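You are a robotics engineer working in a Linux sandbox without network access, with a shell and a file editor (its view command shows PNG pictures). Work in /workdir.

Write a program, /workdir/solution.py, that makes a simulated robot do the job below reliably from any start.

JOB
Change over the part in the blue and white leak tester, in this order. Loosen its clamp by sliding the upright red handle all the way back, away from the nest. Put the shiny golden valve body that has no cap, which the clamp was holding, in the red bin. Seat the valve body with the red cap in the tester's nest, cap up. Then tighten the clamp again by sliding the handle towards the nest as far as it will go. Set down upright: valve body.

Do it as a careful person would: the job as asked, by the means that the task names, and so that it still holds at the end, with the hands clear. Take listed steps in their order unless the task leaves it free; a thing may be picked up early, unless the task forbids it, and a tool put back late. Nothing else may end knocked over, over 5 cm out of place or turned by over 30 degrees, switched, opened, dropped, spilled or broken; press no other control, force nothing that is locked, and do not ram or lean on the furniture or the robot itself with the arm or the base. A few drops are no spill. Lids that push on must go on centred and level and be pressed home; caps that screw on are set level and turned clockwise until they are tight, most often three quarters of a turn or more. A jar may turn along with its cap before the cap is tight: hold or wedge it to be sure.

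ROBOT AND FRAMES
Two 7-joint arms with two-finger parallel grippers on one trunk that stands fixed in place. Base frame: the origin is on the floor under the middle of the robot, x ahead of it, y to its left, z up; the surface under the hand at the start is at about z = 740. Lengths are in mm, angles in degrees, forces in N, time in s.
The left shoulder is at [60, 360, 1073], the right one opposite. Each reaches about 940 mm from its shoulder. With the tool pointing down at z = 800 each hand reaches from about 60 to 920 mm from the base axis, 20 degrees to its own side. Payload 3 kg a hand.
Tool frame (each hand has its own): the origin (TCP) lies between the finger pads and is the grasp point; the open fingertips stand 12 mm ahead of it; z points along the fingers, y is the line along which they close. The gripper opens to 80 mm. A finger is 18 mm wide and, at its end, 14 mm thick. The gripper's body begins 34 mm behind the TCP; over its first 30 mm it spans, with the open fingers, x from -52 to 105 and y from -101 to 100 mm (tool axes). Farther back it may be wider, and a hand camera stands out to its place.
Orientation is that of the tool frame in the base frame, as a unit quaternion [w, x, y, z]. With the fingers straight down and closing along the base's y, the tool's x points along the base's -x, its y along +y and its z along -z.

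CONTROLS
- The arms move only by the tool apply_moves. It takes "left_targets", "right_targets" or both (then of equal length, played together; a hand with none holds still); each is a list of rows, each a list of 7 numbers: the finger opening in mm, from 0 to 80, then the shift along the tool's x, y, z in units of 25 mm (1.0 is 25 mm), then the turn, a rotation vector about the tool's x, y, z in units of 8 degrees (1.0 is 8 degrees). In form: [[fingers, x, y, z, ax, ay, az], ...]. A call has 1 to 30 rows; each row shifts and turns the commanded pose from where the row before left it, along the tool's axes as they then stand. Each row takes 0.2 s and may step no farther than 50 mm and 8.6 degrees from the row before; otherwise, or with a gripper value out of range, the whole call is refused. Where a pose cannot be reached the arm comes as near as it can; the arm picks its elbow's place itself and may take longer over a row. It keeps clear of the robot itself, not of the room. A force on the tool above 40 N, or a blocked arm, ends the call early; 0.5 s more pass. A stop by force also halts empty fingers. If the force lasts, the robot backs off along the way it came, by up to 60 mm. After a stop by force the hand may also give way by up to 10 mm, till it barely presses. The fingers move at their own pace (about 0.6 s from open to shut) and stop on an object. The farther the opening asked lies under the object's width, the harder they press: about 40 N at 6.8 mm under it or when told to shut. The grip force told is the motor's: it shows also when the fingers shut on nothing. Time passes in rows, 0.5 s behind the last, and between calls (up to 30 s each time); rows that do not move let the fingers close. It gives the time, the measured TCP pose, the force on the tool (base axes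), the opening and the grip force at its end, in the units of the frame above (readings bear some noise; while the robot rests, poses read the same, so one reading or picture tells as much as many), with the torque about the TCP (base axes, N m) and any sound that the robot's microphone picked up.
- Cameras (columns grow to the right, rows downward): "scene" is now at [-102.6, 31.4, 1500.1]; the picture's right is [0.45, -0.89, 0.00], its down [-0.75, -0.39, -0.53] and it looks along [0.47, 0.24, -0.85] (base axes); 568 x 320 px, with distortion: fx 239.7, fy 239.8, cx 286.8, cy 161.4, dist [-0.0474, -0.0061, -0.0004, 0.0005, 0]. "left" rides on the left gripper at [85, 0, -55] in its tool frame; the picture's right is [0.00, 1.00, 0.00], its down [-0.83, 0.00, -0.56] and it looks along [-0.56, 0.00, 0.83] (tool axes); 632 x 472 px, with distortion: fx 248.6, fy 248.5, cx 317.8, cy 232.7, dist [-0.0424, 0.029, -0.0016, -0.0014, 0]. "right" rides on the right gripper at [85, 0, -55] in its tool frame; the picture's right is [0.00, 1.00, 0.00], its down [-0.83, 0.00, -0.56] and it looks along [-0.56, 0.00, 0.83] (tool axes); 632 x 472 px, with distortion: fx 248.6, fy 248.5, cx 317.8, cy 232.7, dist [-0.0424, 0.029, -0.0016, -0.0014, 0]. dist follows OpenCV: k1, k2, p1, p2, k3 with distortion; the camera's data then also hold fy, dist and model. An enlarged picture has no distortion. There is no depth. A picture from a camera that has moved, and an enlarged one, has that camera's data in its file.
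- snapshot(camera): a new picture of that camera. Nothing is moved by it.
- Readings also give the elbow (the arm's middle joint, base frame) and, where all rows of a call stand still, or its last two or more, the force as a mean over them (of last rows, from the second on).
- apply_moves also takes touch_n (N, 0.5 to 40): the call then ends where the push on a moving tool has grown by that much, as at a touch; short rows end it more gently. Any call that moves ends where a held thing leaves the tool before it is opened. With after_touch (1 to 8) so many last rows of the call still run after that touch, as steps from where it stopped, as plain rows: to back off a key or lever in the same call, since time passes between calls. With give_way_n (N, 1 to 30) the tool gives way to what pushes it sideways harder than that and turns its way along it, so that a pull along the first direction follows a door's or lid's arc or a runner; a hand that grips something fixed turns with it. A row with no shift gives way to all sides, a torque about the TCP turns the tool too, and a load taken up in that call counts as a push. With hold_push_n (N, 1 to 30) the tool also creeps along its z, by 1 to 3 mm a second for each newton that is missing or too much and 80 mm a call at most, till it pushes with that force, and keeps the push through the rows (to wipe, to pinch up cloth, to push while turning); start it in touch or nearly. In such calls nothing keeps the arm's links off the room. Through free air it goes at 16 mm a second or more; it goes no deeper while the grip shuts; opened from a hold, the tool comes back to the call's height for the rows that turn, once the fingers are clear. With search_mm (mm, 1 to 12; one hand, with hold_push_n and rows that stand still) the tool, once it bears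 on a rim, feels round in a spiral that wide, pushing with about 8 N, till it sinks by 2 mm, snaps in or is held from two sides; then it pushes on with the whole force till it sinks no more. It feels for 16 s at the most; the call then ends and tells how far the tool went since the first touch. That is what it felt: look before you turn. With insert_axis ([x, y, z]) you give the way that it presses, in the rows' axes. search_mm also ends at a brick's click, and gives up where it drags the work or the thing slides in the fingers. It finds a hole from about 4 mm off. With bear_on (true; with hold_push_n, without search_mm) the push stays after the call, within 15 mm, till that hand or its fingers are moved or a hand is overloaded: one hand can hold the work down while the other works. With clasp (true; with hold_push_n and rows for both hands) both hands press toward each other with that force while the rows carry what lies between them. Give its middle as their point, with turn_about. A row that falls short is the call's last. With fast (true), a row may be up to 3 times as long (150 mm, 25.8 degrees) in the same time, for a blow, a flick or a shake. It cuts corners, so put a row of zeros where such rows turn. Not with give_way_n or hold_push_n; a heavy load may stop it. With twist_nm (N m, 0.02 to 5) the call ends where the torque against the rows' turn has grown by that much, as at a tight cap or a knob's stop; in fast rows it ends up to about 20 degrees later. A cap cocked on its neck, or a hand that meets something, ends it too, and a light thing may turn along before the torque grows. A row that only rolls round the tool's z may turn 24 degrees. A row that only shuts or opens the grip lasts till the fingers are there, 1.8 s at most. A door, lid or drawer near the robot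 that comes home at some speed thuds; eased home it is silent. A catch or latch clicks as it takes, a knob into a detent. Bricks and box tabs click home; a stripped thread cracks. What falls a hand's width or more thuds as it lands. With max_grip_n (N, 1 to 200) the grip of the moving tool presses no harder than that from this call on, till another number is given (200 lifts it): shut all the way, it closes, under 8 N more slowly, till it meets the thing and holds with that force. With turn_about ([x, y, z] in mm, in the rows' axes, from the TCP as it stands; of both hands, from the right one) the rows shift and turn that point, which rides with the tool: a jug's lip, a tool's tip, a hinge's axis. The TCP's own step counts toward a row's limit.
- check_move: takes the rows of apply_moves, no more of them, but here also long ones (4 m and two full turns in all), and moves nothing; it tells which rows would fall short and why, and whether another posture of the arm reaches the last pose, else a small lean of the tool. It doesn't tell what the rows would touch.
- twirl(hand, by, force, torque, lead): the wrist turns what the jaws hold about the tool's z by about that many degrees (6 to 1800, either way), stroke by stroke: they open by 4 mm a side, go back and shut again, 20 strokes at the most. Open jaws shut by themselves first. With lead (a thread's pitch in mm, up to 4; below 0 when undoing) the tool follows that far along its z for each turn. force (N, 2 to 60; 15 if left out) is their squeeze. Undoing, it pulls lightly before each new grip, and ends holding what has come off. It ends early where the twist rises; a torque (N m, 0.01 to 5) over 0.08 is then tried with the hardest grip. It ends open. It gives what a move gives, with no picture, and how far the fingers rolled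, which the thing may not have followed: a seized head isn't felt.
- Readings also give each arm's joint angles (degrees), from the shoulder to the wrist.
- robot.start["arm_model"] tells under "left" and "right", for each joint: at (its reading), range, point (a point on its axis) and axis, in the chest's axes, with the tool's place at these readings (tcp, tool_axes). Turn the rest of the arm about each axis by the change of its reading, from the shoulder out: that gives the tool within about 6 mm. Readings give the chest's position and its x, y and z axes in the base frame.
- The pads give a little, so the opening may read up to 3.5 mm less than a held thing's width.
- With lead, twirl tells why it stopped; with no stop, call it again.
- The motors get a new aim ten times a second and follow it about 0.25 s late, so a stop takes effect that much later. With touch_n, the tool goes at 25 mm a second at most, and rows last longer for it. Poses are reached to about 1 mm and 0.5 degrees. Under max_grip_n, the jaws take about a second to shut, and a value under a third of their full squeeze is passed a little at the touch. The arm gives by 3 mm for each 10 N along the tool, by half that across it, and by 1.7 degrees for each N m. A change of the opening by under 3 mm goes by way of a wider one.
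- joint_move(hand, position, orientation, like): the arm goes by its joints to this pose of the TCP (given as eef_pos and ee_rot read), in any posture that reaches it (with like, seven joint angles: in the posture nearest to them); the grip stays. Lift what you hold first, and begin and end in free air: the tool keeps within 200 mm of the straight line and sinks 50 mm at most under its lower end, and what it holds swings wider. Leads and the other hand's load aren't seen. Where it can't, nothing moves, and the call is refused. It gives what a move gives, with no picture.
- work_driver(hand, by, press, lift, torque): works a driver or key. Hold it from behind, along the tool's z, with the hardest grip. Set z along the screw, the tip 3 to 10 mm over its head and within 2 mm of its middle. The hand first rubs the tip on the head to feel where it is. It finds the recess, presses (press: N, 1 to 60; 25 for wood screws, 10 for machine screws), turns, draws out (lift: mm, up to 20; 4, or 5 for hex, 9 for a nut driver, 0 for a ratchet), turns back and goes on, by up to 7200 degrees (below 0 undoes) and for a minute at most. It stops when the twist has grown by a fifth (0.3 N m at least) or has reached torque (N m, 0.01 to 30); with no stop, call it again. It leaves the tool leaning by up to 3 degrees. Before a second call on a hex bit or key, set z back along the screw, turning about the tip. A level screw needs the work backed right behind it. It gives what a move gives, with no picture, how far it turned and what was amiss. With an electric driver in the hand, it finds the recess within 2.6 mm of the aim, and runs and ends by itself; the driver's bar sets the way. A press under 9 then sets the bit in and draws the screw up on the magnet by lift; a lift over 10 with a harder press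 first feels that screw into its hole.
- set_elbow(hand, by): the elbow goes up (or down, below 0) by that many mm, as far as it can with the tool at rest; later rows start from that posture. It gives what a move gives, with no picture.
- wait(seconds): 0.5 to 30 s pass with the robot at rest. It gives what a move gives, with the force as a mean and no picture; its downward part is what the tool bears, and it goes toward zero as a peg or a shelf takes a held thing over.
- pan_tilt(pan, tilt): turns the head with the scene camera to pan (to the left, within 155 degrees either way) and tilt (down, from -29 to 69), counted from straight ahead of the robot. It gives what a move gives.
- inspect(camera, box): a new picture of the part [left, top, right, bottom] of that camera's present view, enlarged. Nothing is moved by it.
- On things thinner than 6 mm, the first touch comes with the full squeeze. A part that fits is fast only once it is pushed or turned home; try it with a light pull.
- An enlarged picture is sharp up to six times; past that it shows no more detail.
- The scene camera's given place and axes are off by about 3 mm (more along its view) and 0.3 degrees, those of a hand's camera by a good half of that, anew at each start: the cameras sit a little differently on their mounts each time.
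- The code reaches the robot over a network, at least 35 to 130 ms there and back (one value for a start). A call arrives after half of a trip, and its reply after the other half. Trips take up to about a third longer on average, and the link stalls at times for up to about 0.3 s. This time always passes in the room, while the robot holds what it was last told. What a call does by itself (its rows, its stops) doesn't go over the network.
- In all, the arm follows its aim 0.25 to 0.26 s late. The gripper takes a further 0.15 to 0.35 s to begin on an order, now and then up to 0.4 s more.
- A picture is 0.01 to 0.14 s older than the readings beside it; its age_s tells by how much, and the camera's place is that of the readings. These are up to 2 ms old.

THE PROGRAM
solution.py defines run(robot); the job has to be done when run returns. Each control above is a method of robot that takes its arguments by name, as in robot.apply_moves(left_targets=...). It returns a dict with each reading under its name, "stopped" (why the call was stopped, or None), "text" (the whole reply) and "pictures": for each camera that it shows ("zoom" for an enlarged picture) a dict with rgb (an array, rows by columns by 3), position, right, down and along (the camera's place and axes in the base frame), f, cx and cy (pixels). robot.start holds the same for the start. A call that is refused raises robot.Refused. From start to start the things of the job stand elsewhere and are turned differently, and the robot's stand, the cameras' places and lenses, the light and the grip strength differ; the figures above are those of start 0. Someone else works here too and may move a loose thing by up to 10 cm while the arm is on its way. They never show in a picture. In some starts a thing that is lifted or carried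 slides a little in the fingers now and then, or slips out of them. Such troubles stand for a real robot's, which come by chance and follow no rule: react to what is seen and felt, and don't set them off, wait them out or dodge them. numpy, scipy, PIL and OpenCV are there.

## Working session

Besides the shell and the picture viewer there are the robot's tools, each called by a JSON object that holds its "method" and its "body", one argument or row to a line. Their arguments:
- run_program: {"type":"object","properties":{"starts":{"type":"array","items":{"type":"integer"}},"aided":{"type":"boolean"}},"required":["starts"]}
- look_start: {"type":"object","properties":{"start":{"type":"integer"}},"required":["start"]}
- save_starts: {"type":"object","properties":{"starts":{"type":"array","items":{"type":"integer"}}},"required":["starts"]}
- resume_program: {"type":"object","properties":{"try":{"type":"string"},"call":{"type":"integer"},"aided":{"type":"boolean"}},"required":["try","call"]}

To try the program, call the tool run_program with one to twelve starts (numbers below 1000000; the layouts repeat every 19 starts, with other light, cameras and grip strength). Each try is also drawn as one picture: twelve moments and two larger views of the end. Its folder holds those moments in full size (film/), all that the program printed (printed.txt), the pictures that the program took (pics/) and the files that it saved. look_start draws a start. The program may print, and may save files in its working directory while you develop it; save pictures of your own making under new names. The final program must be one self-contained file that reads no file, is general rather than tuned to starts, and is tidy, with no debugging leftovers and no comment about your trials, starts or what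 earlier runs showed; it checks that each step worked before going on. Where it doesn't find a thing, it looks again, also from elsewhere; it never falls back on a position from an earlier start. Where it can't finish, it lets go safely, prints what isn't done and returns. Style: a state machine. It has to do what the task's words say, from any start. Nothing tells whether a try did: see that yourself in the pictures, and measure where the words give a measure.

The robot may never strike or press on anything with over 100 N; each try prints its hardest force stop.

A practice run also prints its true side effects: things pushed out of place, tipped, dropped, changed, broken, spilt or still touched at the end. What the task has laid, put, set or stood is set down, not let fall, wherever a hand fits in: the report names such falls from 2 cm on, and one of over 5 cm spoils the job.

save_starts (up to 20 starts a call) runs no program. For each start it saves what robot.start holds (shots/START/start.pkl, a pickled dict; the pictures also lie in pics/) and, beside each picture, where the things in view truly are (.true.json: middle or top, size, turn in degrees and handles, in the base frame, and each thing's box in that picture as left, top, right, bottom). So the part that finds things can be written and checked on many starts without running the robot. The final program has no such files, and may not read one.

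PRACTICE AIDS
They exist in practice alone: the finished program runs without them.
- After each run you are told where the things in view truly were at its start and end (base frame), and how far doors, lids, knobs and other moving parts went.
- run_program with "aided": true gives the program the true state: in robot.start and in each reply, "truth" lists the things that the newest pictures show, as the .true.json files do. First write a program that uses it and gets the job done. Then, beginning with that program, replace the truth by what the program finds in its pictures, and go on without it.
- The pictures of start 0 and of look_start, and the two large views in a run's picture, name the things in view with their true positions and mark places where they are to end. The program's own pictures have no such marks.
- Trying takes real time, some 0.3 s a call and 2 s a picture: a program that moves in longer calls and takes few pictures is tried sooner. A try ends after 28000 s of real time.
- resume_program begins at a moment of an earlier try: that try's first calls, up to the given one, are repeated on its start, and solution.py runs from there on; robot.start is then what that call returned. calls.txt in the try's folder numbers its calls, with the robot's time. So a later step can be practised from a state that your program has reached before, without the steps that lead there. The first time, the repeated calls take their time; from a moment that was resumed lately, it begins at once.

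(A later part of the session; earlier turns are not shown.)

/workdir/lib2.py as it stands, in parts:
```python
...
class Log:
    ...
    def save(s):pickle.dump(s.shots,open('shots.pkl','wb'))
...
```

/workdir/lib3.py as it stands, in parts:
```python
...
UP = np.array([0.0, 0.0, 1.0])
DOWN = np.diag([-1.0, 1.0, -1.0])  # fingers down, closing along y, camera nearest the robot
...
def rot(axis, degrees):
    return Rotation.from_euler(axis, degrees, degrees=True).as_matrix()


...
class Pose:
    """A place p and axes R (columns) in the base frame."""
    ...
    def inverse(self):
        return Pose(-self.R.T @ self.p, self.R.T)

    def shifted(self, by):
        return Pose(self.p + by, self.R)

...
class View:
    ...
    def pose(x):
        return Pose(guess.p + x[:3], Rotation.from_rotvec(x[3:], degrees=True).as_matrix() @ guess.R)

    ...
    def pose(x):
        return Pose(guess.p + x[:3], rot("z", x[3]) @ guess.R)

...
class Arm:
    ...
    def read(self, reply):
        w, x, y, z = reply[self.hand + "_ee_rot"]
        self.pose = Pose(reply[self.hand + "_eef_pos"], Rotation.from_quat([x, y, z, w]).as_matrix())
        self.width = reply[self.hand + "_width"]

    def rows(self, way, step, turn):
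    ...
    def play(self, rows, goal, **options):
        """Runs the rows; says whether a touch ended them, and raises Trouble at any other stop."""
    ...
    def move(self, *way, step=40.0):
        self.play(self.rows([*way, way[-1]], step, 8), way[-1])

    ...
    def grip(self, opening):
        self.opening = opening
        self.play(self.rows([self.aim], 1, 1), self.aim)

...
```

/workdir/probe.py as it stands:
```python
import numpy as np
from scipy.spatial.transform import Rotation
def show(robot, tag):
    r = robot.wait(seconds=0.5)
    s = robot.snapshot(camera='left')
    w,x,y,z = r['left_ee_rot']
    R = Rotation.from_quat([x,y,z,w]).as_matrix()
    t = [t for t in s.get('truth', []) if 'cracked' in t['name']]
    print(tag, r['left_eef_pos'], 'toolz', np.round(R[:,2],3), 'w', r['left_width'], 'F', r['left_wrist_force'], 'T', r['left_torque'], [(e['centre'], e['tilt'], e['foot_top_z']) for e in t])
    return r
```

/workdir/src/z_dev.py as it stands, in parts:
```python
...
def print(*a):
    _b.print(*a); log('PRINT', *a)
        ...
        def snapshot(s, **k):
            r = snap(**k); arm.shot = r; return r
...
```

{"method": "resume_program", "body": {
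  "try": "024_start52",
  "call": 34,
  "aided": true
}}

```text
start 52: the program ran to its end; ended at 61 s after 10 calls; force stops 0; side effects: none; picture: runs/029_start52/film.png
truly, at the start (base frame, mm): tester clamp middle [740.0, 45.0, 811.0], slid to 27.0 (shut 0.0, open 35.0); cracked valve body middle [740.0, 135.0, 795.0], turned -90.0 degrees; scrap bin middle [524.0, -37.0, 770.0], turned 9.0 degrees; capped valve body middle [400.0, 80.0, 767.0], turned -90.0 degrees; leak tester nest top [740.0, 135.0, 768.0], turned -90.0 degrees; press lever middle [812.0, -240.0, 1095.0], turned to -0.0 degrees (shut 0.0, open 100.0); press ram middle [800.0, -190.0, 966.0], slid to 0.0 (shut 0.0, open 42.0); marking punch middle [800.0, -190.0, 867.0], slid to -0.0 (shut 0.0, open 5.0); rework bin middle [530.0, -250.0, 770.0], turned -88.0 degrees; deburring brush middle [870.0, -430.0, 883.0], turned to 0.0 degrees (shut 0.0, open 360.0); brush switch middle [747.0, -430.0, 780.0], turned to -30.0 degrees (shut -30.0, open 30.0); finished parts tray middle [555.0, 200.0, 750.0], turned -90.0 degrees; brass valve blank middle [595.0, 400.0, 771.0], turned -88.0 degrees; sponge middle [530.0, -430.0, 756.0]; red dust cap middle [400.0, 74.0, 791.0], turned -90.0 degrees; brass valve blank middle [525.0, 470.0, 771.0], turned -96.0 degrees
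truly, at the end (base frame, mm): tester clamp middle [740.0, 18.0, 811.0], slid to -0.0 (shut 0.0, open 35.0); cracked valve body middle [555.0, -34.0, 767.0], turned -85.0 degrees; scrap bin middle [526.0, -37.0, 770.0], turned 9.0 degrees; capped valve body middle [400.0, 80.0, 767.0], turned -90.0 degrees; leak tester nest top [740.0, 135.0, 768.0], turned -90.0 degrees; red dust cap middle [400.0, 74.0, 791.0], turned -90.0 degrees; rework bin middle [530.0, -250.0, 770.0], turned -88.0 degrees; finished parts tray middle [555.0, 200.0, 750.0], turned -90.0 degrees; small spray bottle trigger middle [295.0, -670.0, 920.0], turned to -0.0 degrees (shut 0.0, open 20.0); test button middle [850.0, 30.0, 897.0], slid to -0.0 (shut 0.0, open 4.0); small spray bottle middle [300.0, -640.0, 852.0], turned 80.0 degrees; press ram middle [800.0, -190.0, 966.0], slid to 0.0 (shut 0.0, open 42.0); air valve lever middle [850.0, 124.0, 924.0], turned to 0.0 degrees (shut 0.0, open 90.0); sponge middle [530.0, -430.0, 756.0]; oil jug middle [620.0, -615.0, 812.0], turned 10.0 degrees; brush switch middle [747.0, -430.0, 780.0], turned to -30.0 degrees (shut -30.0, open 30.0)
truly, parts that move: tester clamp slides from 0 (shut) to 35 (open) mm: 27 at the start, -0 to 27 on the way, -0 at the end; press lever turns from 0 (shut) to 100 (open) degrees: -0 at the start, -0 to -0 on the way, -0 at the end; press ram slides from 0 (shut) to 42 (open) mm: 0 at the start, 0 to 0 on the way, 0 at the end; marking punch slides from 0 (shut) to 5 (open) mm: -0 at the start, -0 to -0 on the way, -0 at the end; deburring brush turns from 0 (shut) to 360 (open) degrees: 0 at the start, 0 to 0 on the way, 0 at the end; brush switch turns from -30 (shut) to 30 (open) degrees: -30 at the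 start, -30 to -30 on the way, -30 at the end; air valve lever turns from 0 (shut) to 90 (open) degrees: 0 at the start, 0 to 0 on the way, 0 at the end; test button slides from 0 (shut) to 4 (open) mm: -0 at the start, -0 to -0 on the way, -0 at the end
roll 0.0 tool lean [ 0.3 -0.2] [525.8 -42.9 805.6] after [555.0, -34.0, 767.0] 74
```

```bash
cd /workdir && ls runs/029_start52/pics | tail; cat runs/029_start52/calls.txt | tail -12; python - <<'EOF'
from PIL import Image
import glob
fs=sorted(glob.glob('runs/029_start52/pics/*left.png'))
print(fs)
ims=[Image.open(f) for f in (fs[0],fs[-1])]
W=Image.new('RGB',(1264,472))
for i,m in enumerate(ims): W.paste(m,(632*i,0))
W.save('v/p52.png')
EOF
```

```text
043_left.json
043_left.png
044_left.json
044_left.png
055_left.json
055_left.png
33 48.8 s apply_moves
34 49.0 s snapshot
35 49.1 s snapshot
36 50.2 s wait
37 52.5 s apply_moves
38 53.5 s apply_moves
39 55.2 s apply_moves
40 56.3 s apply_moves
41 57.3 s apply_moves
42 58.6 s apply_moves
43 60.7 s wait
44 60.9 s snapshot
['runs/029_start52/pics/043_left.png', 'runs/029_start52/pics/044_left.png', 'runs/029_start52/pics/055_left.png']
```

View /workdir/v/p52.png

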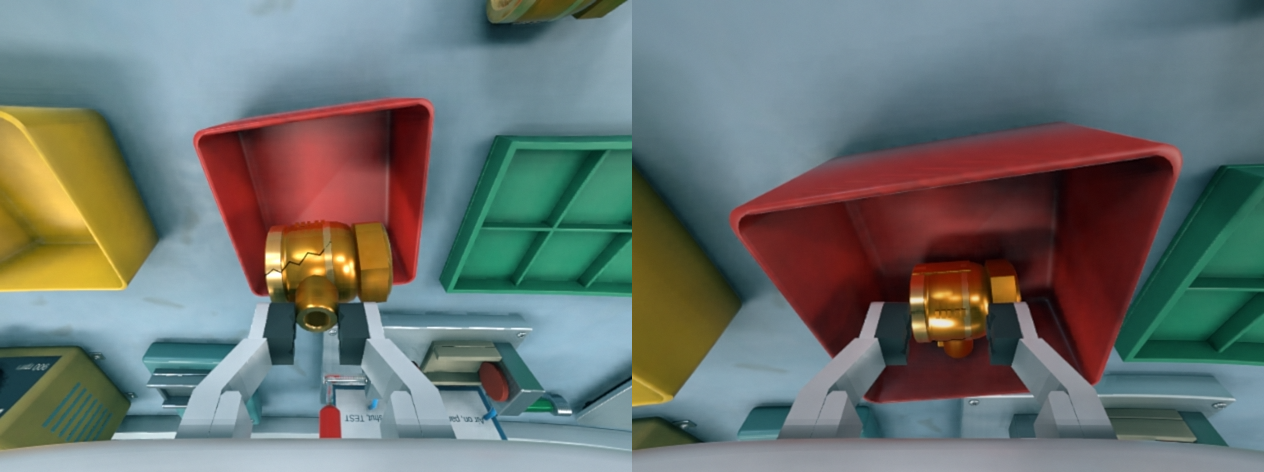

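```bash
cd /workdir && cat probe.py > solution.py; sed -i "s/'F', r\['left_wrist_force'\]/'F', r.get('left_mean force')/" solution.py; cp solution.py probe.py; cat >> solution.py <<'EOF'
def run(robot):
    r = show(robot, 'start')
    for i in range(10):
        robot.apply_moves(left_targets=[[0, 0,0,0.5/25,0,0,0]])
        r = show(robot, 'lower')
        if r['left_mean force'][2] > -0.5: break
    robot.apply_moves(left_targets=[[r['left_width'] + 14, 0,0,0,0,0,0]])
    for i in range(2): show(robot, 'opened')
EOF
```

```text
(no output)
```

{"method": "resume_program", "body": {
  "try": "029_start52",
  "call": 41,
  "aided": true
}}

```text
start 52: the program ran to its end; ended at 67 s after 13 calls; force stops 0; side effects: none; picture: runs/030_start52/film.png
truly, at the start (base frame, mm): tester clamp middle [740.0, 45.0, 811.0], slid to 27.0 (shut 0.0, open 35.0); cracked valve body middle [740.0, 135.0, 795.0], turned -90.0 degrees; scrap bin middle [524.0, -37.0, 770.0], turned 9.0 degrees; capped valve body middle [400.0, 80.0, 767.0], turned -90.0 degrees; leak tester nest top [740.0, 135.0, 768.0], turned -90.0 degrees; press lever middle [812.0, -240.0, 1095.0], turned to -0.0 degrees (shut 0.0, open 100.0); press ram middle [800.0, -190.0, 966.0], slid to 0.0 (shut 0.0, open 42.0); marking punch middle [800.0, -190.0, 867.0], slid to -0.0 (shut 0.0, open 5.0); rework bin middle [530.0, -250.0, 770.0], turned -88.0 degrees; deburring brush middle [870.0, -430.0, 883.0], turned to 0.0 degrees (shut 0.0, open 360.0); brush switch middle [747.0, -430.0, 780.0], turned to -30.0 degrees (shut -30.0, open 30.0); finished parts tray middle [555.0, 200.0, 750.0], turned -90.0 degrees; brass valve blank middle [595.0, 400.0, 771.0], turned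 -88.0 degrees; sponge middle [530.0, -430.0, 756.0]; red dust cap middle [400.0, 74.0, 791.0], turned -90.0 degrees; brass valve blank middle [525.0, 470.0, 771.0], turned -96.0 degrees
truly, at the end (base frame, mm): tester clamp middle [740.0, 18.0, 811.0], slid to -0.0 (shut 0.0, open 35.0); cracked valve body middle [556.0, -35.0, 768.0], turned -89.0 degrees; scrap bin middle [527.0, -37.0, 770.0], turned 9.0 degrees; capped valve body middle [400.0, 80.0, 767.0], turned -90.0 degrees; leak tester nest top [740.0, 135.0, 768.0], turned -90.0 degrees; red dust cap middle [400.0, 74.0, 791.0], turned -90.0 degrees; rework bin middle [530.0, -250.0, 770.0], turned -88.0 degrees; finished parts tray middle [555.0, 200.0, 750.0], turned -90.0 degrees; small spray bottle trigger middle [295.0, -670.0, 920.0], turned to -0.0 degrees (shut 0.0, open 20.0); test button middle [850.0, 30.0, 897.0], slid to -0.0 (shut 0.0, open 4.0); small spray bottle middle [300.0, -640.0, 852.0], turned 80.0 degrees; press ram middle [800.0, -190.0, 966.0], slid to 0.0 (shut 0.0, open 42.0); air valve lever middle [850.0, 124.0, 924.0], turned to 0.0 degrees (shut 0.0, open 90.0); sponge middle [530.0, -430.0, 756.0]; oil jug middle [620.0, -615.0, 812.0], turned 10.0 degrees; brush switch middle [747.0, -430.0, 780.0], turned to -30.0 degrees (shut -30.0, open 30.0)
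truly, parts that move: tester clamp slides from 0 (shut) to 35 (open) mm: 27 at the start, -0 to 27 on the way, -0 at the end; press lever turns from 0 (shut) to 100 (open) degrees: -0 at the start, -0 to -0 on the way, -0 at the end; press ram slides from 0 (shut) to 42 (open) mm: 0 at the start, 0 to 0 on the way, 0 at the end; marking punch slides from 0 (shut) to 5 (open) mm: -0 at the start, -0 to -0 on the way, -0 at the end; deburring brush turns from 0 (shut) to 360 (open) degrees: 0 at the start, 0 to 0 on the way, 0 at the end; brush switch turns from -30 (shut) to 30 (open) degrees: -30 at the start, -30 to -30 on the way, -30 at the end; air valve lever turns from 0 (shut) to 90 (open) degrees: 0 at the start, 0 to 0 on the way, 0 at the end; test button slides from 0 (shut) to 4 (open) mm: -0 at the start, -0 to -0 on the way, -0 at the end
start [525.7, -42.6, 803.8] toolz [-0.006  0.004 -1.   ] w 17.8 F [0.03, -0.06, -3.0] T [-0.04, 0.03, 0.02] [([523.0, -37.0, 772.0], 2, [744.0, 799.0])]
lower [525.8, -42.7, 803.7] toolz [-0.004  0.002 -1.   ] w 17.8 F [0.02, -0.04, -0.52] T [-0.05, -0.03, 0.03] [([523.0, -37.0, 771.0], 2, [744.0, 799.0])]
lower [525.7, -42.2, 803.5] toolz [-0.004  0.002 -1.   ] w 17.8 F [0.06, -0.09, -0.06] T [0.0, 0.03, 0.0] [([523.0, -36.0, 771.0], 2, [743.0, 799.0])]
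opened [525.5, -42.2, 802.7] toolz [-0.004  0.002 -1.   ] w 31.6 F [0.12, -0.19, -0.2] T [0.01, 0.01, -0.01] [([556.0, -35.0, 768.0], 73, [739.0, 796.0])]
opened [525.5, -42.2, 802.7] toolz [-0.004  0.002 -1.   ] w 31.6 F [0.0, 0.12, -0.06] T [0.01, 0.0, -0.01] [([556.0, -35.0, 768.0], 73, [739.0, 796.0])]
```

```bash
cd /workdir && cat > exp_b.py <<'EOF'

def tv(robot):
    s = robot.snapshot(camera='left')
    t = [t for t in s.get('truth', []) if 'cracked' in t['name']]
    return t[0] if t else None
def setup(robot):
    robot.start['arm_model'] = {h: {'point': [[60, y, 0]]} for h, y in (('left', 360), ('right', -360))}
    robot.start.setdefault('pictures', {}).update(robot.snapshot(camera='left')['pictures'])
    robot.start.update({k: v for k, v in robot.wait(seconds=0.5).items() if k != 'pictures'})
    arm = Arm(robot, 'left'); arm.opening = 0
    return arm
def show(arm, tag):
    r = arm.robot.wait(seconds=0.5); arm.read(r); t = tv(arm.robot)
    print(tag, np.round(arm.pose.p, 1), 'lean', np.round(np.degrees(np.arcsin(-arm.pose.R[:2, 2])), 1), 'w', arm.width, 'F', r['left_mean force'], t['centre'], t['yaw'], t['tilt'])
    return t
EOF
cat lib3.py exp_b.py > solution.py; cat >> solution.py <<'EOF'
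def run(robot):
    arm = setup(robot); show(arm, 'start')
    p = arm.pose.p
    for rx, ry in ((0, 0), (0, 4), (0, -4), (4, 0), (-4, 0), (0, 0)):
        arm.move(Pose(p, rot('x', rx) @ rot('y', ry) @ DOWN)); show(arm, 'turn')
    for z in (840, 815, 808, 806, 805, 804, 803, 802):
        arm.move(Pose([525, -42, z], DOWN), step=5); show(arm, 'down')
EOF
```

```text
(no output)
```

{"method": "resume_program", "body": {
  "try": "024_start52",
  "call": 34,
  "aided": true
}}

```text
start 52: the program ran to its end; ended at 86 s after 46 calls; force stops 0; side effects: cracked body is still touched; picture: runs/031_start52/film.png
truly, at the start (base frame, mm): tester clamp middle [740.0, 45.0, 811.0], slid to 27.0 (shut 0.0, open 35.0); cracked valve body middle [740.0, 135.0, 795.0], turned -90.0 degrees; scrap bin middle [524.0, -37.0, 770.0], turned 9.0 degrees; capped valve body middle [400.0, 80.0, 767.0], turned -90.0 degrees; leak tester nest top [740.0, 135.0, 768.0], turned -90.0 degrees; press lever middle [812.0, -240.0, 1095.0], turned to -0.0 degrees (shut 0.0, open 100.0); press ram middle [800.0, -190.0, 966.0], slid to 0.0 (shut 0.0, open 42.0); marking punch middle [800.0, -190.0, 867.0], slid to -0.0 (shut 0.0, open 5.0); rework bin middle [530.0, -250.0, 770.0], turned -88.0 degrees; deburring brush middle [870.0, -430.0, 883.0], turned to 0.0 degrees (shut 0.0, open 360.0); brush switch middle [747.0, -430.0, 780.0], turned to -30.0 degrees (shut -30.0, open 30.0); finished parts tray middle [555.0, 200.0, 750.0], turned -90.0 degrees; brass valve blank middle [595.0, 400.0, 771.0], turned -88.0 degrees; sponge middle [530.0, -430.0, 756.0]; red dust cap middle [400.0, 74.0, 791.0], turned -90.0 degrees; brass valve blank middle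 [525.0, 470.0, 771.0], turned -96.0 degrees
truly, at the end (base frame, mm): tester clamp middle [740.0, 18.0, 811.0], slid to -0.0 (shut 0.0, open 35.0); cracked valve body middle [523.0, -38.0, 771.0], turned -88.0 degrees; scrap bin middle [524.0, -37.0, 770.0], turned 9.0 degrees; capped valve body middle [400.0, 80.0, 767.0], turned -90.0 degrees; leak tester nest top [740.0, 135.0, 768.0], turned -90.0 degrees; red dust cap middle [400.0, 74.0, 791.0], turned -90.0 degrees; rework bin middle [530.0, -250.0, 770.0], turned -88.0 degrees; finished parts tray middle [555.0, 200.0, 750.0], turned -90.0 degrees; small spray bottle trigger middle [295.0, -670.0, 920.0], turned to -0.0 degrees (shut 0.0, open 20.0); test button middle [850.0, 30.0, 897.0], slid to -0.0 (shut 0.0, open 4.0); small spray bottle middle [300.0, -640.0, 852.0], turned 80.0 degrees; press ram middle [800.0, -190.0, 966.0], slid to 0.0 (shut 0.0, open 42.0); air valve lever middle [850.0, 124.0, 924.0], turned to 0.0 degrees (shut 0.0, open 90.0); sponge middle [530.0, -430.0, 756.0]; oil jug middle [620.0, -615.0, 812.0], turned 10.0 degrees; brush switch middle [747.0, -430.0, 780.0], turned to -30.0 degrees (shut -30.0, open 30.0)
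truly, parts that move: tester clamp slides from 0 (shut) to 35 (open) mm: 27 at the start, -0 to 27 on the way, -0 at the end; press lever turns from 0 (shut) to 100 (open) degrees: -0 at the start, -0 to -0 on the way, -0 at the end; press ram slides from 0 (shut) to 42 (open) mm: 0 at the start, 0 to 0 on the way, 0 at the end; marking punch slides from 0 (shut) to 5 (open) mm: -0 at the start, -0 to -0 on the way, -0 at the end; deburring brush turns from 0 (shut) to 360 (open) degrees: 0 at the start, 0 to 0 on the way, 0 at the end; brush switch turns from -30 (shut) to 30 (open) degrees: -30 at the start, -30 to -30 on the way, -30 at the end; air valve lever turns from 0 (shut) to 90 (open) degrees: 0 at the start, 0 to 0 on the way, 0 at the end; test button slides from 0 (shut) to 4 (open) mm: -0 at the start, -0 to -0 on the way, -0 at the end
start [527.8 -39.7 878.6] lean [0.7 0.3] w 17.4 F [-0.18, -0.04, -2.66] [525.0, -34.0, 846.0] -87.0 1
turn [527.7 -39.9 877.8] lean [-0.3 -0.3] w 17.4 F [-0.09, 0.1, -2.49] [526.0, -34.0, 846.0] -88.0 0
turn [528.2 -40.  878. ] lean [ 3.9 -0.1] w 17.4 F [0.28, -0.16, -2.73] [524.0, -34.0, 846.0] -88.0 4
turn [528.5 -40.1 877.4] lean [-4.  -0.1] w 17.4 F [-0.09, 0.0, -2.72] [529.0, -34.0, 845.0] -88.0 4
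turn [528.7 -39.7 877.6] lean [-0.1 -3.9] w 17.4 F [-0.28, 0.01, -2.94] [527.0, -31.0, 846.0] -88.0 4
turn [528.5 -40.3 877.6] lean [-0.1  3.9] w 17.4 F [-0.05, -0.14, -2.6] [527.0, -37.0, 845.0] -88.0 4
turn [528.9 -39.9 877.8] lean [-0.1 -0.1] w 17.4 F [0.03, 0.16, -3.03] [527.0, -34.0, 846.0] -88.0 0
down [526.3 -42.5 840.6] lean [-0.1 -0.1] w 17.4 F [0.05, -0.13, -3.2] [524.0, -36.0, 808.0] -88.0 0
down [525.9 -43.5 815. ] lean [-0.1 -0.1] w 17.4 F [-0.16, 0.15, -2.82] [524.0, -37.0, 783.0] -88.0 0
down [524.7 -43.9 807.2] lean [-0.1 -0.1] w 17.4 F [0.02, -0.03, -2.72] [523.0, -38.0, 775.0] -88.0 0
down [524.5 -42.7 805.5] lean [-0.1 -0.1] w 17.4 F [-0.01, 0.06, -2.71] [523.0, -37.0, 773.0] -88.0 0
down [524.7 -42.9 804.4] lean [-0.1 -0.1] w 17.4 F [0.07, -0.07, -2.99] [523.0, -37.0, 772.0] -88.0 0
down [525.9 -43.6 803.9] lean [-0.1 -0.1] w 17.4 F [-0.38, -0.2, -3.04] [524.0, -38.0, 771.0] -88.0 0
down [526.  -42.8 803.5] lean [-0.2 -0. ] w 17.4 F [0.24, -0.55, -0.6] [524.0, -37.0, 771.0] -88.0 0
down [525.2 -43.7 803.5] lean [-0.2 -0.1] w 17.4 F [1.35, 1.39, 2.6] [523.0, -38.0, 771.0] -88.0 0
```

```bash
cd /workdir && cat lib3.py exp_b.py > solution.py; cat >> solution.py <<'EOF'
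def run(robot):
    arm = setup(robot)
    base = Pose([524, -42, 803.8], DOWN)
    for roll in [0, 1, -1, 1.5, -1.5, 2, -2, 2.5, -2.5, 3, -3, 4, -4]:
        tool = Pose(base.p, rot('y', roll) @ DOWN)
        arm.move(tool.shifted(12 * UP), step=10); arm.aim = arm.pose; arm.move(tool.shifted(5 * UP), step=10)
        t0 = robot.wait(seconds=0.5)['clock']
        hit = arm.play(arm.rows([tool.shifted(-8 * UP)], 0.5, 2), tool.shifted(-8 * UP), touch_n=2)
        show(arm, 'roll %.1f hit %s' % (roll, hit))
        arm.grip(31.0)
        robot.wait(seconds=1.0)
        t = tv(robot); print('     after', t['centre'], t['tilt'])
        if t['tilt'] > 8: return
        base = Pose([t['centre'][0], t['centre'][1] - 6, 803.5], DOWN)
        arm.aim = arm.pose; arm.move(base.shifted(3 * UP)); arm.aim = arm.pose; arm.move(base)
        arm.grip(0)
        arm.move(arm.aim.shifted(10 * UP), step=10)
EOF
```

```text
(no output)
```

{"method": "resume_program", "body": {
  "try": "024_start52",
  "call": 34,
  "aided": true
}}

```text
start 52: the program ran to its end; ended at 109 s after 50 calls; force stops 0; side effects: none; picture: runs/032_start52/film.png
truly, at the start (base frame, mm): tester clamp middle [740.0, 45.0, 811.0], slid to 27.0 (shut 0.0, open 35.0); cracked valve body middle [740.0, 135.0, 795.0], turned -90.0 degrees; scrap bin middle [524.0, -37.0, 770.0], turned 9.0 degrees; capped valve body middle [400.0, 80.0, 767.0], turned -90.0 degrees; leak tester nest top [740.0, 135.0, 768.0], turned -90.0 degrees; press lever middle [812.0, -240.0, 1095.0], turned to -0.0 degrees (shut 0.0, open 100.0); press ram middle [800.0, -190.0, 966.0], slid to 0.0 (shut 0.0, open 42.0); marking punch middle [800.0, -190.0, 867.0], slid to -0.0 (shut 0.0, open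 5.0); rework bin middle [530.0, -250.0, 770.0], turned -88.0 degrees; deburring brush middle [870.0, -430.0, 883.0], turned to 0.0 degrees (shut 0.0, open 360.0); brush switch middle [747.0, -430.0, 780.0], turned to -30.0 degrees (shut -30.0, open 30.0); finished parts tray middle [555.0, 200.0, 750.0], turned -90.0 degrees; brass valve blank middle [595.0, 400.0, 771.0], turned -88.0 degrees; sponge middle [530.0, -430.0, 756.0]; red dust cap middle [400.0, 74.0, 791.0], turned -90.0 degrees; brass valve blank middle [525.0, 470.0, 771.0], turned -96.0 degrees
truly, at the end (base frame, mm): tester clamp middle [740.0, 18.0, 811.0], slid to -0.0 (shut 0.0, open 35.0); cracked valve body middle [556.0, -36.0, 767.0], turned -90.0 degrees; scrap bin middle [527.0, -37.0, 770.0], turned 9.0 degrees; capped valve body middle [400.0, 80.0, 767.0], turned -90.0 degrees; leak tester nest top [740.0, 135.0, 768.0], turned -90.0 degrees; red dust cap middle [400.0, 74.0, 791.0], turned -90.0 degrees; rework bin middle [530.0, -250.0, 770.0], turned -88.0 degrees; finished parts tray middle [555.0, 200.0, 750.0], turned -90.0 degrees; small spray bottle trigger middle [295.0, -670.0, 920.0], turned to -0.0 degrees (shut 0.0, open 20.0); small spray bottle middle [300.0, -640.0, 852.0], turned 80.0 degrees; test button middle [850.0, 30.0, 897.0], slid to -0.0 (shut 0.0, open 4.0); press ram middle [800.0, -190.0, 966.0], slid to 0.0 (shut 0.0, open 42.0); air valve lever middle [850.0, 124.0, 924.0], turned to 0.0 degrees (shut 0.0, open 90.0); sponge middle [530.0, -430.0, 756.0]; oil jug middle [620.0, -615.0, 812.0], turned 10.0 degrees; brass valve blank middle [595.0, 400.0, 771.0], turned -88.0 degrees
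truly, parts that move: tester clamp slides from 0 (shut) to 35 (open) mm: 27 at the start, -0 to 27 on the way, -0 at the end; press lever turns from 0 (shut) to 100 (open) degrees: -0 at the start, -0 to -0 on the way, -0 at the end; press ram slides from 0 (shut) to 42 (open) mm: 0 at the start, 0 to 0 on the way, 0 at the end; marking punch slides from 0 (shut) to 5 (open) mm: -0 at the start, -0 to -0 on the way, -0 at the end; deburring brush turns from 0 (shut) to 360 (open) degrees: 0 at the start, 0 to 0 on the way, 0 at the end; brush switch turns from -30 (shut) to 30 (open) degrees: -30 at the start, -30 to -30 on the way, -30 at the end; air valve lever turns from 0 (shut) to 90 (open) degrees: 0 at the start, 0 to 0 on the way, 0 at the end; test button slides from 0 (shut) to 4 (open) mm: -0 at the start, -0 to -0 on the way, -0 at the end
roll 0.0 hit True [525.6 -42.5 803.7] lean [ 0.3 -0.5] w 17.4 F [-0.01, -0.11, -2.9] [523.0, -36.0, 772.0] -89.0 1
     after [523.0, -37.0, 771.0] 0
roll 1.0 hit True [523.4 -42.4 803.9] lean [ 0.7 -0.2] w 17.7 F [0.1, 0.1, -3.15] [522.0, -36.0, 771.0] -88.0 1
     after [522.0, -37.0, 771.0] 0
roll -1.0 hit True [522.5 -42.2 803.9] lean [-0.8  0. ] w 17.6 F [0.07, -0.1, -2.41] [523.0, -36.0, 771.0] -89.0 1
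     after [524.0, -36.0, 771.0] 0
roll 1.5 hit True [523.2 -42.4 803.7] lean [ 1.6 -0. ] w 17.8 F [-0.1, -0.19, -2.93] [521.0, -37.0, 771.0] -89.0 2
     after [556.0, -36.0, 767.0] 79
```

```bash
cd /workdir && grep -l "press" runs/*/printed.txt | head; for f in $(grep -l "^roll" runs/*/printed.txt); do echo == $f; cut -c1-200 $f; done
```

```text
runs/013_start1/printed.txt
== runs/013_start1/printed.txt
spot [360.         220.         740.50715601] grasp 165.00000000000003
roll 0 press 0 Fz -2.73 -2.9 -2.68 held ([359.0, 220.0, 768.0], -89.0, 0) open 0 0 end ([359.0, 220.0, 767.0], -89.0, 0)
roll 3 press 0 Fz -2.56 -3.03 -2.86 held ([360.0, 220.0, 768.0], -89.0, 2) open 0 0 end ([361.0, 220.0, 767.0], -89.0, 0)
roll -3 press 0 Fz -2.96 -2.88 -2.66 held ([361.0, 219.0, 768.0], -89.0, 3) open 0 0 end ([359.0, 219.0, 767.0], -89.0, 0)
roll 5 press 0 Fz -2.83 -2.93 -2.79 held ([359.0, 220.0, 768.0], -89.0, 5) open 115 115 end ([417.0, 219.0, 759.0], -91.0, 115)
Traceback (most recent call last):
  File "solution.py", line 1144, in run
    c.find()
    ~~~~~~^^
  File "solution.py", line 1102, in g
    try: return f(self)
                ~^^^^^^
  File "solution.py", line 948, in find
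    self.valve = valve or self.search(self.pick_out_valve, "the valve body")
                          ~~~~~~~~~~~^^^^^^^^^^^^^^^^^^^^^^^^^^^^^^^^^^^^^^^
  File "solution.py", line 763, in search
    raise Trouble(f"{name} is not in sight")
<run_path>.Trouble: the valve body is not in sight
== runs/029_start52/printed.txt
roll 0.0 tool lean [ 0.3 -0.2] [525.8 -42.9 805.6] after [555.0, -34.0, 767.0] 74
== runs/032_start52/printed.txt
roll 0.0 hit True [525.6 -42.5 803.7] lean [ 0.3 -0.5] w 17.4 F [-0.01, -0.11, -2.9] [523.0, -36.0, 772.0] -89.0 1
     after [523.0, -37.0, 771.0] 0
roll 1.0 hit True [523.4 -42.4 803.9] lean [ 0.7 -0.2] w 17.7 F [0.1, 0.1, -3.15] [522.0, -36.0, 771.0] -88.0 1
     after [522.0, -37.0, 771.0] 0
roll -1.0 hit True [522.5 -42.2 803.9] lean [-0.8  0. ] w 17.6 F [0.07, -0.1, -2.41] [523.0, -36.0, 771.0] -89.0 1
     after [524.0, -36.0, 771.0] 0
roll 1.5 hit True [523.2 -42.4 803.7] lean [ 1.6 -0. ] w 17.8 F [-0.1, -0.19, -2.93] [521.0, -37.0, 771.0] -89.0 2
     after [556.0, -36.0, 767.0] 79
```

```bash
cd /workdir && sed -i 's/for roll in \[0, 1, -1, 1.5.*\]:/for roll in [-1.5, -2, -2.5, -3, -3.5, -4, -5, -6, -7]:/' solution.py && grep -n "for roll in \[" solution.py; grep -h -E "EXAMINED|LOAD|fit_valve" runs/*_start19/log.txt | cut -c1-150 | head -12
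```

```text
700:    for roll in [-1.5, -2, -2.5, -3, -3.5, -4, -5, -6, -7]:
  30.7     fit_valve 2 bare [([790.7 185.1 786.8] yaw -89.8 tilt 2.1), 0.89]
  30.7     fit_valve 2 capped [([790.5 184.9 787.2] yaw -90.6 tilt 119.3), 0.81]
  63.0     fit_valve 2 bare [([487.6 -11.7 764.9] yaw -95.7 tilt 97.3), 0.81]
  63.0     fit_valve 2 capped [([487.3 -11.5 765.6] yaw -95.7 tilt 105.2), 0.72]
  68.9     fit_valve 1 capped [([449.4 132.5 751.8] yaw -89.4 tilt 0.7), 0.87]
  68.9     fit_valve 1 bare [([449.6 131.6 754.7] yaw -90.3 tilt 5.5), 0.81]
  68.9     fit_valve 1 capped [([486.9 -12.9 762.4] yaw 86.6 tilt 104.8), 0.70]
  68.9     fit_valve 1 bare [([479.8 -11.1 762.3] yaw -118.5 tilt 61.7), 0.70]
  68.9     fit_valve 1 capped [([ 566.2 -324.8  763.4] yaw 41.8 tilt 109.5), 0.28]
  68.9     fit_valve 1 bare [([ 568.1 -326.7  763.8] yaw 161.6 tilt 108.5), 0.34]
  74.2     fit_valve 2 capped [([451.  129.7 759.2] yaw -89.8 tilt 0.4), 0.84]
  74.2     fit_valve 2 bare [([451.1 129.3 758.7] yaw -89.7 tilt 3.9), 0.71]
```

{"method": "resume_program", "body": {
  "try": "024_start52",
  "call": 34,
  "aided": true
}}

```text
start 52: the program ran to its end; ended at 78 s after 24 calls; force stops 0; side effects: none; picture: runs/033_start52/film.png
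truly, at the start (base frame, mm): tester clamp middle [740.0, 45.0, 811.0], slid to 27.0 (shut 0.0, open 35.0); cracked valve body middle [740.0, 135.0, 795.0], turned -90.0 degrees; scrap bin middle [524.0, -37.0, 770.0], turned 9.0 degrees; capped valve body middle [400.0, 80.0, 767.0], turned -90.0 degrees; leak tester nest top [740.0, 135.0, 768.0], turned -90.0 degrees; press lever middle [812.0, -240.0, 1095.0], turned to -0.0 degrees (shut 0.0, open 100.0); press ram middle [800.0, -190.0, 966.0], slid to 0.0 (shut 0.0, open 42.0); marking punch middle [800.0, -190.0, 867.0], slid to -0.0 (shut 0.0, open 5.0); rework bin middle [530.0, -250.0, 770.0], turned -88.0 degrees; deburring brush middle [870.0, -430.0, 883.0], turned to 0.0 degrees (shut 0.0, open 360.0); brush switch middle [747.0, -430.0, 780.0], turned to -30.0 degrees (shut -30.0, open 30.0); finished parts tray middle [555.0, 200.0, 750.0], turned -90.0 degrees; brass valve blank middle [595.0, 400.0, 771.0], turned -88.0 degrees; sponge middle [530.0, -430.0, 756.0]; red dust cap middle [400.0, 74.0, 791.0], turned -90.0 degrees; brass valve blank middle [525.0, 470.0, 771.0], turned -96.0 degrees
truly, at the end (base frame, mm): tester clamp middle [740.0, 18.0, 811.0], slid to -0.0 (shut 0.0, open 35.0); cracked valve body middle [493.0, -38.0, 768.0], turned -87.0 degrees; scrap bin middle [522.0, -37.0, 770.0], turned 8.0 degrees; capped valve body middle [400.0, 80.0, 767.0], turned -90.0 degrees; leak tester nest top [740.0, 135.0, 768.0], turned -90.0 degrees; red dust cap middle [400.0, 74.0, 791.0], turned -90.0 degrees; rework bin middle [530.0, -250.0, 770.0], turned -88.0 degrees; finished parts tray middle [555.0, 200.0, 750.0], turned -90.0 degrees; small spray bottle trigger middle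 [295.0, -670.0, 920.0], turned to -0.0 degrees (shut 0.0, open 20.0); test button middle [850.0, 30.0, 897.0], slid to -0.0 (shut 0.0, open 4.0); small spray bottle middle [300.0, -640.0, 852.0], turned 80.0 degrees; press ram middle [800.0, -190.0, 966.0], slid to 0.0 (shut 0.0, open 42.0); air valve lever middle [850.0, 124.0, 924.0], turned to 0.0 degrees (shut 0.0, open 90.0); sponge middle [530.0, -430.0, 756.0]; oil jug middle [620.0, -615.0, 812.0], turned 10.0 degrees; brush switch middle [747.0, -430.0, 780.0], turned to -30.0 degrees (shut -30.0, open 30.0)
truly, parts that move: tester clamp slides from 0 (shut) to 35 (open) mm: 27 at the start, -0 to 27 on the way, -0 at the end; press lever turns from 0 (shut) to 100 (open) degrees: -0 at the start, -0 to -0 on the way, -0 at the end; press ram slides from 0 (shut) to 42 (open) mm: 0 at the start, 0 to 0 on the way, 0 at the end; marking punch slides from 0 (shut) to 5 (open) mm: -0 at the start, -0 to -0 on the way, -0 at the end; deburring brush turns from 0 (shut) to 360 (open) degrees: 0 at the start, 0 to 0 on the way, 0 at the end; brush switch turns from -30 (shut) to 30 (open) degrees: -30 at the start, -30 to -30 on the way, -30 at the end; air valve lever turns from 0 (shut) to 90 (open) degrees: 0 at the start, 0 to 0 on the way, 0 at the end; test button slides from 0 (shut) to 4 (open) mm: -0 at the start, -0 to -0 on the way, -0 at the end
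roll -1.5 hit True [525.1 -43.2 803.8] lean [-1.7 -0.1] w 17.4 F [-0.28, -0.04, -2.67] [524.0, -37.0, 771.0] -89.0 2
     after [525.0, -37.0, 771.0] 0
roll -2.0 hit True [525.5 -42.6 803.8] lean [-2.2 -0.1] w 17.7 F [0.06, -0.01, -2.55] [526.0, -37.0, 772.0] -89.0 2
     after [493.0, -38.0, 768.0] 73
```

```bash
cd /workdir && cat lib3.py exp_b.py > solution.py; cat >> solution.py <<'EOF'
def both(robot):
    s = robot.snapshot(camera='left')['truth']
    return [[t for t in s if k in t['name']][0] for k in ('cracked', 'scrap')]
def run(robot):
    arm = setup(robot)
    B = Pose([524, -37, 740], rot('z', 9))
    def tool(d, z, lean): return Pose(B([d, -6, z - 740]), rot('z', 7) @ rot('y', lean) @ DOWN)
    arm.move(tool(25, 870, 0)); arm.move(tool(25, 808, 0), step=10)
    for d in (30, 33, 35, 37, 39, 41):
        arm.move(tool(d, 808, 0), step=2); r = robot.wait(seconds=0.5); v, b = both(robot)
        print('d', d, 'F', r['left_mean force'], 'valve', v['centre'], v['yaw'], v['tilt'], 'bin', b['centre'], b['yaw'])
    for lean, gap in ((3, 0), (6, 0), (3, 2), (3, 4), (8, 3)):
        d = 41 + 32 * np.sin(np.radians(lean)) - gap
        arm.move(tool(d - 2, 808, lean), step=2); arm.move(tool(d, 808, lean), step=2)
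        arm.play(arm.rows([tool(d, 796, lean)], 0.5, 2), tool(d, 796, lean), touch_n=2)
        v0, b0 = both(robot)
        arm.grip(31.0); robot.wait(seconds=1.0); v1, b1 = both(robot)
        robot.wait(seconds=30); robot.wait(seconds=30); v2, b2 = both(robot)
        print('lean', lean, 'gap', gap, [(v['centre'], v['tilt']) for v in (v0, v1, v2)], 'bin', b0['centre'], b2['centre'])
        if v2['tilt'] > 20: return
        c = B.inverse()(v2['centre'])
        arm.move(tool(c[0] + 26 * np.sin(np.radians(v2['tilt'])), 802.5, v2['tilt']), step=2)
        arm.grip(0); arm.move(arm.aim.shifted(5 * UP), step=2)
        print('   regrasped', arm.width, both(robot)[0]['tilt'])
EOF
```

```text
(no output)
```

{"method": "resume_program", "body": {
  "try": "024_start52",
  "call": 34,
  "aided": true
}}

```text
start 52: the program ran to its end; ended at 212 s after 46 calls; force stops 0; side effects: none; picture: runs/034_start52/film.png
truly, at the start (base frame, mm): tester clamp middle [740.0, 45.0, 811.0], slid to 27.0 (shut 0.0, open 35.0); cracked valve body middle [740.0, 135.0, 795.0], turned -90.0 degrees; scrap bin middle [524.0, -37.0, 770.0], turned 9.0 degrees; capped valve body middle [400.0, 80.0, 767.0], turned -90.0 degrees; leak tester nest top [740.0, 135.0, 768.0], turned -90.0 degrees; press lever middle [812.0, -240.0, 1095.0], turned to -0.0 degrees (shut 0.0, open 100.0); press ram middle [800.0, -190.0, 966.0], slid to 0.0 (shut 0.0, open 42.0); marking punch middle [800.0, -190.0, 867.0], slid to -0.0 (shut 0.0, open 5.0); rework bin middle [530.0, -250.0, 770.0], turned -88.0 degrees; deburring brush middle [870.0, -430.0, 883.0], turned to 0.0 degrees (shut 0.0, open 360.0); brush switch middle [747.0, -430.0, 780.0], turned to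 -30.0 degrees (shut -30.0, open 30.0); finished parts tray middle [555.0, 200.0, 750.0], turned -90.0 degrees; brass valve blank middle [595.0, 400.0, 771.0], turned -88.0 degrees; sponge middle [530.0, -430.0, 756.0]; red dust cap middle [400.0, 74.0, 791.0], turned -90.0 degrees; brass valve blank middle [525.0, 470.0, 771.0], turned -96.0 degrees
truly, at the end (base frame, mm): tester clamp middle [740.0, 18.0, 811.0], slid to -0.0 (shut 0.0, open 35.0); cracked valve body middle [505.0, -39.0, 763.0], turned -81.0 degrees; scrap bin middle [529.0, -36.0, 770.0], turned 8.0 degrees; capped valve body middle [400.0, 80.0, 767.0], turned -90.0 degrees; leak tester nest top [740.0, 135.0, 768.0], turned -90.0 degrees; red dust cap middle [400.0, 74.0, 791.0], turned -90.0 degrees; rework bin middle [530.0, -250.0, 770.0], turned -88.0 degrees; finished parts tray middle [555.0, 200.0, 750.0], turned -90.0 degrees; small spray bottle trigger middle [295.0, -670.0, 920.0], turned to -0.0 degrees (shut 0.0, open 20.0); test button middle [850.0, 30.0, 897.0], slid to -0.0 (shut 0.0, open 4.0); press ram middle [800.0, -190.0, 966.0], slid to 0.0 (shut 0.0, open 42.0); air valve lever middle [850.0, 124.0, 924.0], turned to 0.0 degrees (shut 0.0, open 90.0); small spray bottle middle [300.0, -640.0, 852.0], turned 80.0 degrees; sponge middle [530.0, -430.0, 756.0]; oil jug middle [620.0, -615.0, 812.0], turned 10.0 degrees; press lever middle [812.0, -240.0, 1095.0], turned to -0.0 degrees (shut 0.0, open 100.0)
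truly, parts that move: tester clamp slides from 0 (shut) to 35 (open) mm: 27 at the start, -0 to 27 on the way, -0 at the end; press lever turns from 0 (shut) to 100 (open) degrees: -0 at the start, -0 to -0 on the way, -0 at the end; press ram slides from 0 (shut) to 42 (open) mm: 0 at the start, 0 to 0 on the way, 0 at the end; marking punch slides from 0 (shut) to 5 (open) mm: -0 at the start, -0 to -0 on the way, -0 at the end; deburring brush turns from 0 (shut) to 360 (open) degrees: 0 at the start, 0 to 0 on the way, 0 at the end; brush switch turns from -30 (shut) to 30 (open) degrees: -30 at the start, -30 to -30 on the way, -30 at the end; air valve lever turns from 0 (shut) to 90 (open) degrees: 0 at the start, 0 to 0 on the way, 0 at the end; test button slides from 0 (shut) to 4 (open) mm: -0 at the start, -0 to -0 on the way, -0 at the end
d 30 F [0.45, 0.34, -2.88] valve [553.0, -33.0, 775.0] -81.0 0 bin [524.0, -37.0, 770.0] 9.0
d 33 F [0.0, -0.06, -2.95] valve [556.0, -32.0, 775.0] -81.0 0 bin [524.0, -37.0, 770.0] 9.0
d 35 F [0.02, 0.05, -2.83] valve [558.0, -31.0, 774.0] -81.0 0 bin [524.0, -37.0, 770.0] 9.0
d 37 F [0.07, -0.1, -2.93] valve [560.0, -31.0, 774.0] -81.0 0 bin [525.0, -37.0, 770.0] 9.0
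d 39 F [0.3, -0.06, -2.81] valve [562.0, -31.0, 775.0] -81.0 0 bin [527.0, -36.0, 770.0] 8.0
d 41 F [-0.06, 0.04, -2.73] valve [563.0, -31.0, 775.0] -81.0 0 bin [528.0, -36.0, 770.0] 8.0
lean 3 gap 0 [([563.0, -32.0, 771.0], 3), ([561.0, -31.0, 771.0], 0), ([561.0, -31.0, 771.0], 0)] bin [528.0, -36.0, 770.0] [528.0, -36.0, 770.0]
   regrasped 17.7 1
lean 6 gap 0 [([565.0, -30.0, 772.0], 6), ([505.0, -39.0, 763.0], 115), ([505.0, -39.0, 763.0], 115)] bin [529.0, -36.0, 770.0] [529.0, -36.0, 770.0]
```

```bash
cd /workdir && tail -14 runs/034_start52/calls.txt; cat lib3.py exp_b.py > solution.py; cat >> solution.py <<'EOF'
def run(robot):
    arm = setup(robot); show(arm, 'start')
    r = robot.apply_moves(left_targets=[[31.0, 0, 0, -0.01, 0, 0, 0]])
    print(r['clock'], r['left_width'], [(t['centre'], t['tilt']) for t in r.get('truth', []) if 'cracked' in t['name']])
    for i in range(8):
        s = robot.snapshot(camera='left')
        print(s.get('clock'), [(t['centre'], t['tilt'], t['foot_top_z']) for t in s['truth'] if 'cracked' in t['name']])
EOF
```

```text
67 138.8 s apply_moves
68 140.0 s apply_moves
69 141.4 s apply_moves
70 141.5 s snapshot
71 143.0 s apply_moves
72 144.0 s apply_moves
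73 146.7 s apply_moves
74 146.9 s snapshot
75 148.6 s apply_moves
76 150.3 s wait
77 150.4 s snapshot
78 181.0 s wait
79 211.8 s wait
80 211.9 s snapshot
```

{"method": "resume_program", "body": {
  "try": "034_start52",
  "call": 74,
  "aided": true
}}

```text
start 52: the program ran to its end; ended at 152 s after 13 calls; force stops 0; side effects: none; picture: runs/035_start52/film.png
truly, at the start (base frame, mm): tester clamp middle [740.0, 45.0, 811.0], slid to 27.0 (shut 0.0, open 35.0); cracked valve body middle [740.0, 135.0, 795.0], turned -90.0 degrees; scrap bin middle [524.0, -37.0, 770.0], turned 9.0 degrees; capped valve body middle [400.0, 80.0, 767.0], turned -90.0 degrees; leak tester nest top [740.0, 135.0, 768.0], turned -90.0 degrees; press lever middle [812.0, -240.0, 1095.0], turned to -0.0 degrees (shut 0.0, open 100.0); press ram middle [800.0, -190.0, 966.0], slid to 0.0 (shut 0.0, open 42.0); marking punch middle [800.0, -190.0, 867.0], slid to -0.0 (shut 0.0, open 5.0); rework bin middle [530.0, -250.0, 770.0], turned -88.0 degrees; deburring brush middle [870.0, -430.0, 883.0], turned to 0.0 degrees (shut 0.0, open 360.0); brush switch middle [747.0, -430.0, 780.0], turned to -30.0 degrees (shut -30.0, open 30.0); finished parts tray middle [555.0, 200.0, 750.0], turned -90.0 degrees; brass valve blank middle [595.0, 400.0, 771.0], turned -88.0 degrees; sponge middle [530.0, -430.0, 756.0]; red dust cap middle [400.0, 74.0, 791.0], turned -90.0 degrees; brass valve blank middle [525.0, 470.0, 771.0], turned -96.0 degrees
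truly, at the end (base frame, mm): tester clamp middle [740.0, 18.0, 811.0], slid to -0.0 (shut 0.0, open 35.0); cracked valve body middle [505.0, -39.0, 763.0], turned -81.0 degrees; scrap bin middle [529.0, -36.0, 770.0], turned 8.0 degrees; capped valve body middle [400.0, 80.0, 767.0], turned -90.0 degrees; leak tester nest top [740.0, 135.0, 768.0], turned -90.0 degrees; red dust cap middle [400.0, 74.0, 791.0], turned -90.0 degrees; rework bin middle [530.0, -250.0, 770.0], turned -88.0 degrees; finished parts tray middle [555.0, 200.0, 750.0], turned -90.0 degrees; small spray bottle trigger middle [295.0, -670.0, 920.0], turned to -0.0 degrees (shut 0.0, open 20.0); test button middle [850.0, 30.0, 897.0], slid to -0.0 (shut 0.0, open 4.0); press ram middle [800.0, -190.0, 966.0], slid to 0.0 (shut 0.0, open 42.0); air valve lever middle [850.0, 124.0, 924.0], turned to 0.0 degrees (shut 0.0, open 90.0); small spray bottle middle [300.0, -640.0, 852.0], turned 80.0 degrees; sponge middle [530.0, -430.0, 756.0]; oil jug middle [620.0, -615.0, 812.0], turned 10.0 degrees; press lever middle [812.0, -240.0, 1095.0], turned to -0.0 degrees (shut 0.0, open 100.0)
truly, parts that move: tester clamp slides from 0 (shut) to 35 (open) mm: 27 at the start, -0 to 27 on the way, -0 at the end; press lever turns from 0 (shut) to 100 (open) degrees: -0 at the start, -0 to -0 on the way, -0 at the end; press ram slides from 0 (shut) to 42 (open) mm: 0 at the start, 0 to 0 on the way, 0 at the end; marking punch slides from 0 (shut) to 5 (open) mm: -0 at the start, -0 to -0 on the way, -0 at the end; deburring brush turns from 0 (shut) to 360 (open) degrees: 0 at the start, 0 to 0 on the way, 0 at the end; brush switch turns from -30 (shut) to 30 (open) degrees: -30 at the start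, -30 to -30 on the way, -30 at the end; air valve lever turns from 0 (shut) to 90 (open) degrees: 0 at the start, 0 to 0 on the way, 0 at the end; test button slides from 0 (shut) to 4 (open) mm: -0 at the start, -0 to -0 on the way, -0 at the end
start [568.8 -35.4 804.1] lean [6.2 0.6] w 17.5 F [0.07, 0.12, -2.67] [565.0, -30.0, 772.0] -82.0 6
150.7 31.7 [([505.0, -39.0, 763.0], 115)]
None [([505.0, -39.0, 763.0], 115, [732.0, 794.0])]
None [([505.0, -39.0, 763.0], 115, [732.0, 794.0])]
None [([505.0, -39.0, 763.0], 115, [732.0, 794.0])]
None [([505.0, -39.0, 763.0], 115, [732.0, 794.0])]
None [([505.0, -39.0, 763.0], 115, [732.0, 794.0])]
None [([505.0, -39.0, 763.0], 115, [732.0, 794.0])]
None [([505.0, -39.0, 763.0], 115, [732.0, 794.0])]
None [([505.0, -39.0, 763.0], 115, [732.0, 794.0])]
```

```bash
cd /workdir && cat lib3.py exp_b.py > solution.py; cat >> solution.py <<'EOF'
def run(robot):
    t0 = robot.wait(seconds=0.5)['clock']
    r = robot.apply_moves(left_targets=[[31.0, 0, 0, 0, 0, 0, 0]], right_targets=[[80, 0.3, 0, 0, 0, 0, 0]])
    print(r['clock'] - t0, r['left_width'], [(t['centre'], t['tilt']) for t in r.get('truth', []) if 'cracked' in t['name']])
    for i in range(8):
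        s = robot.snapshot(camera='left')
        print([(t['centre'], t['tilt'], t['foot_top_z']) for t in s['truth'] if 'cracked' in t['name']])
EOF
```

```text
(no output)
```

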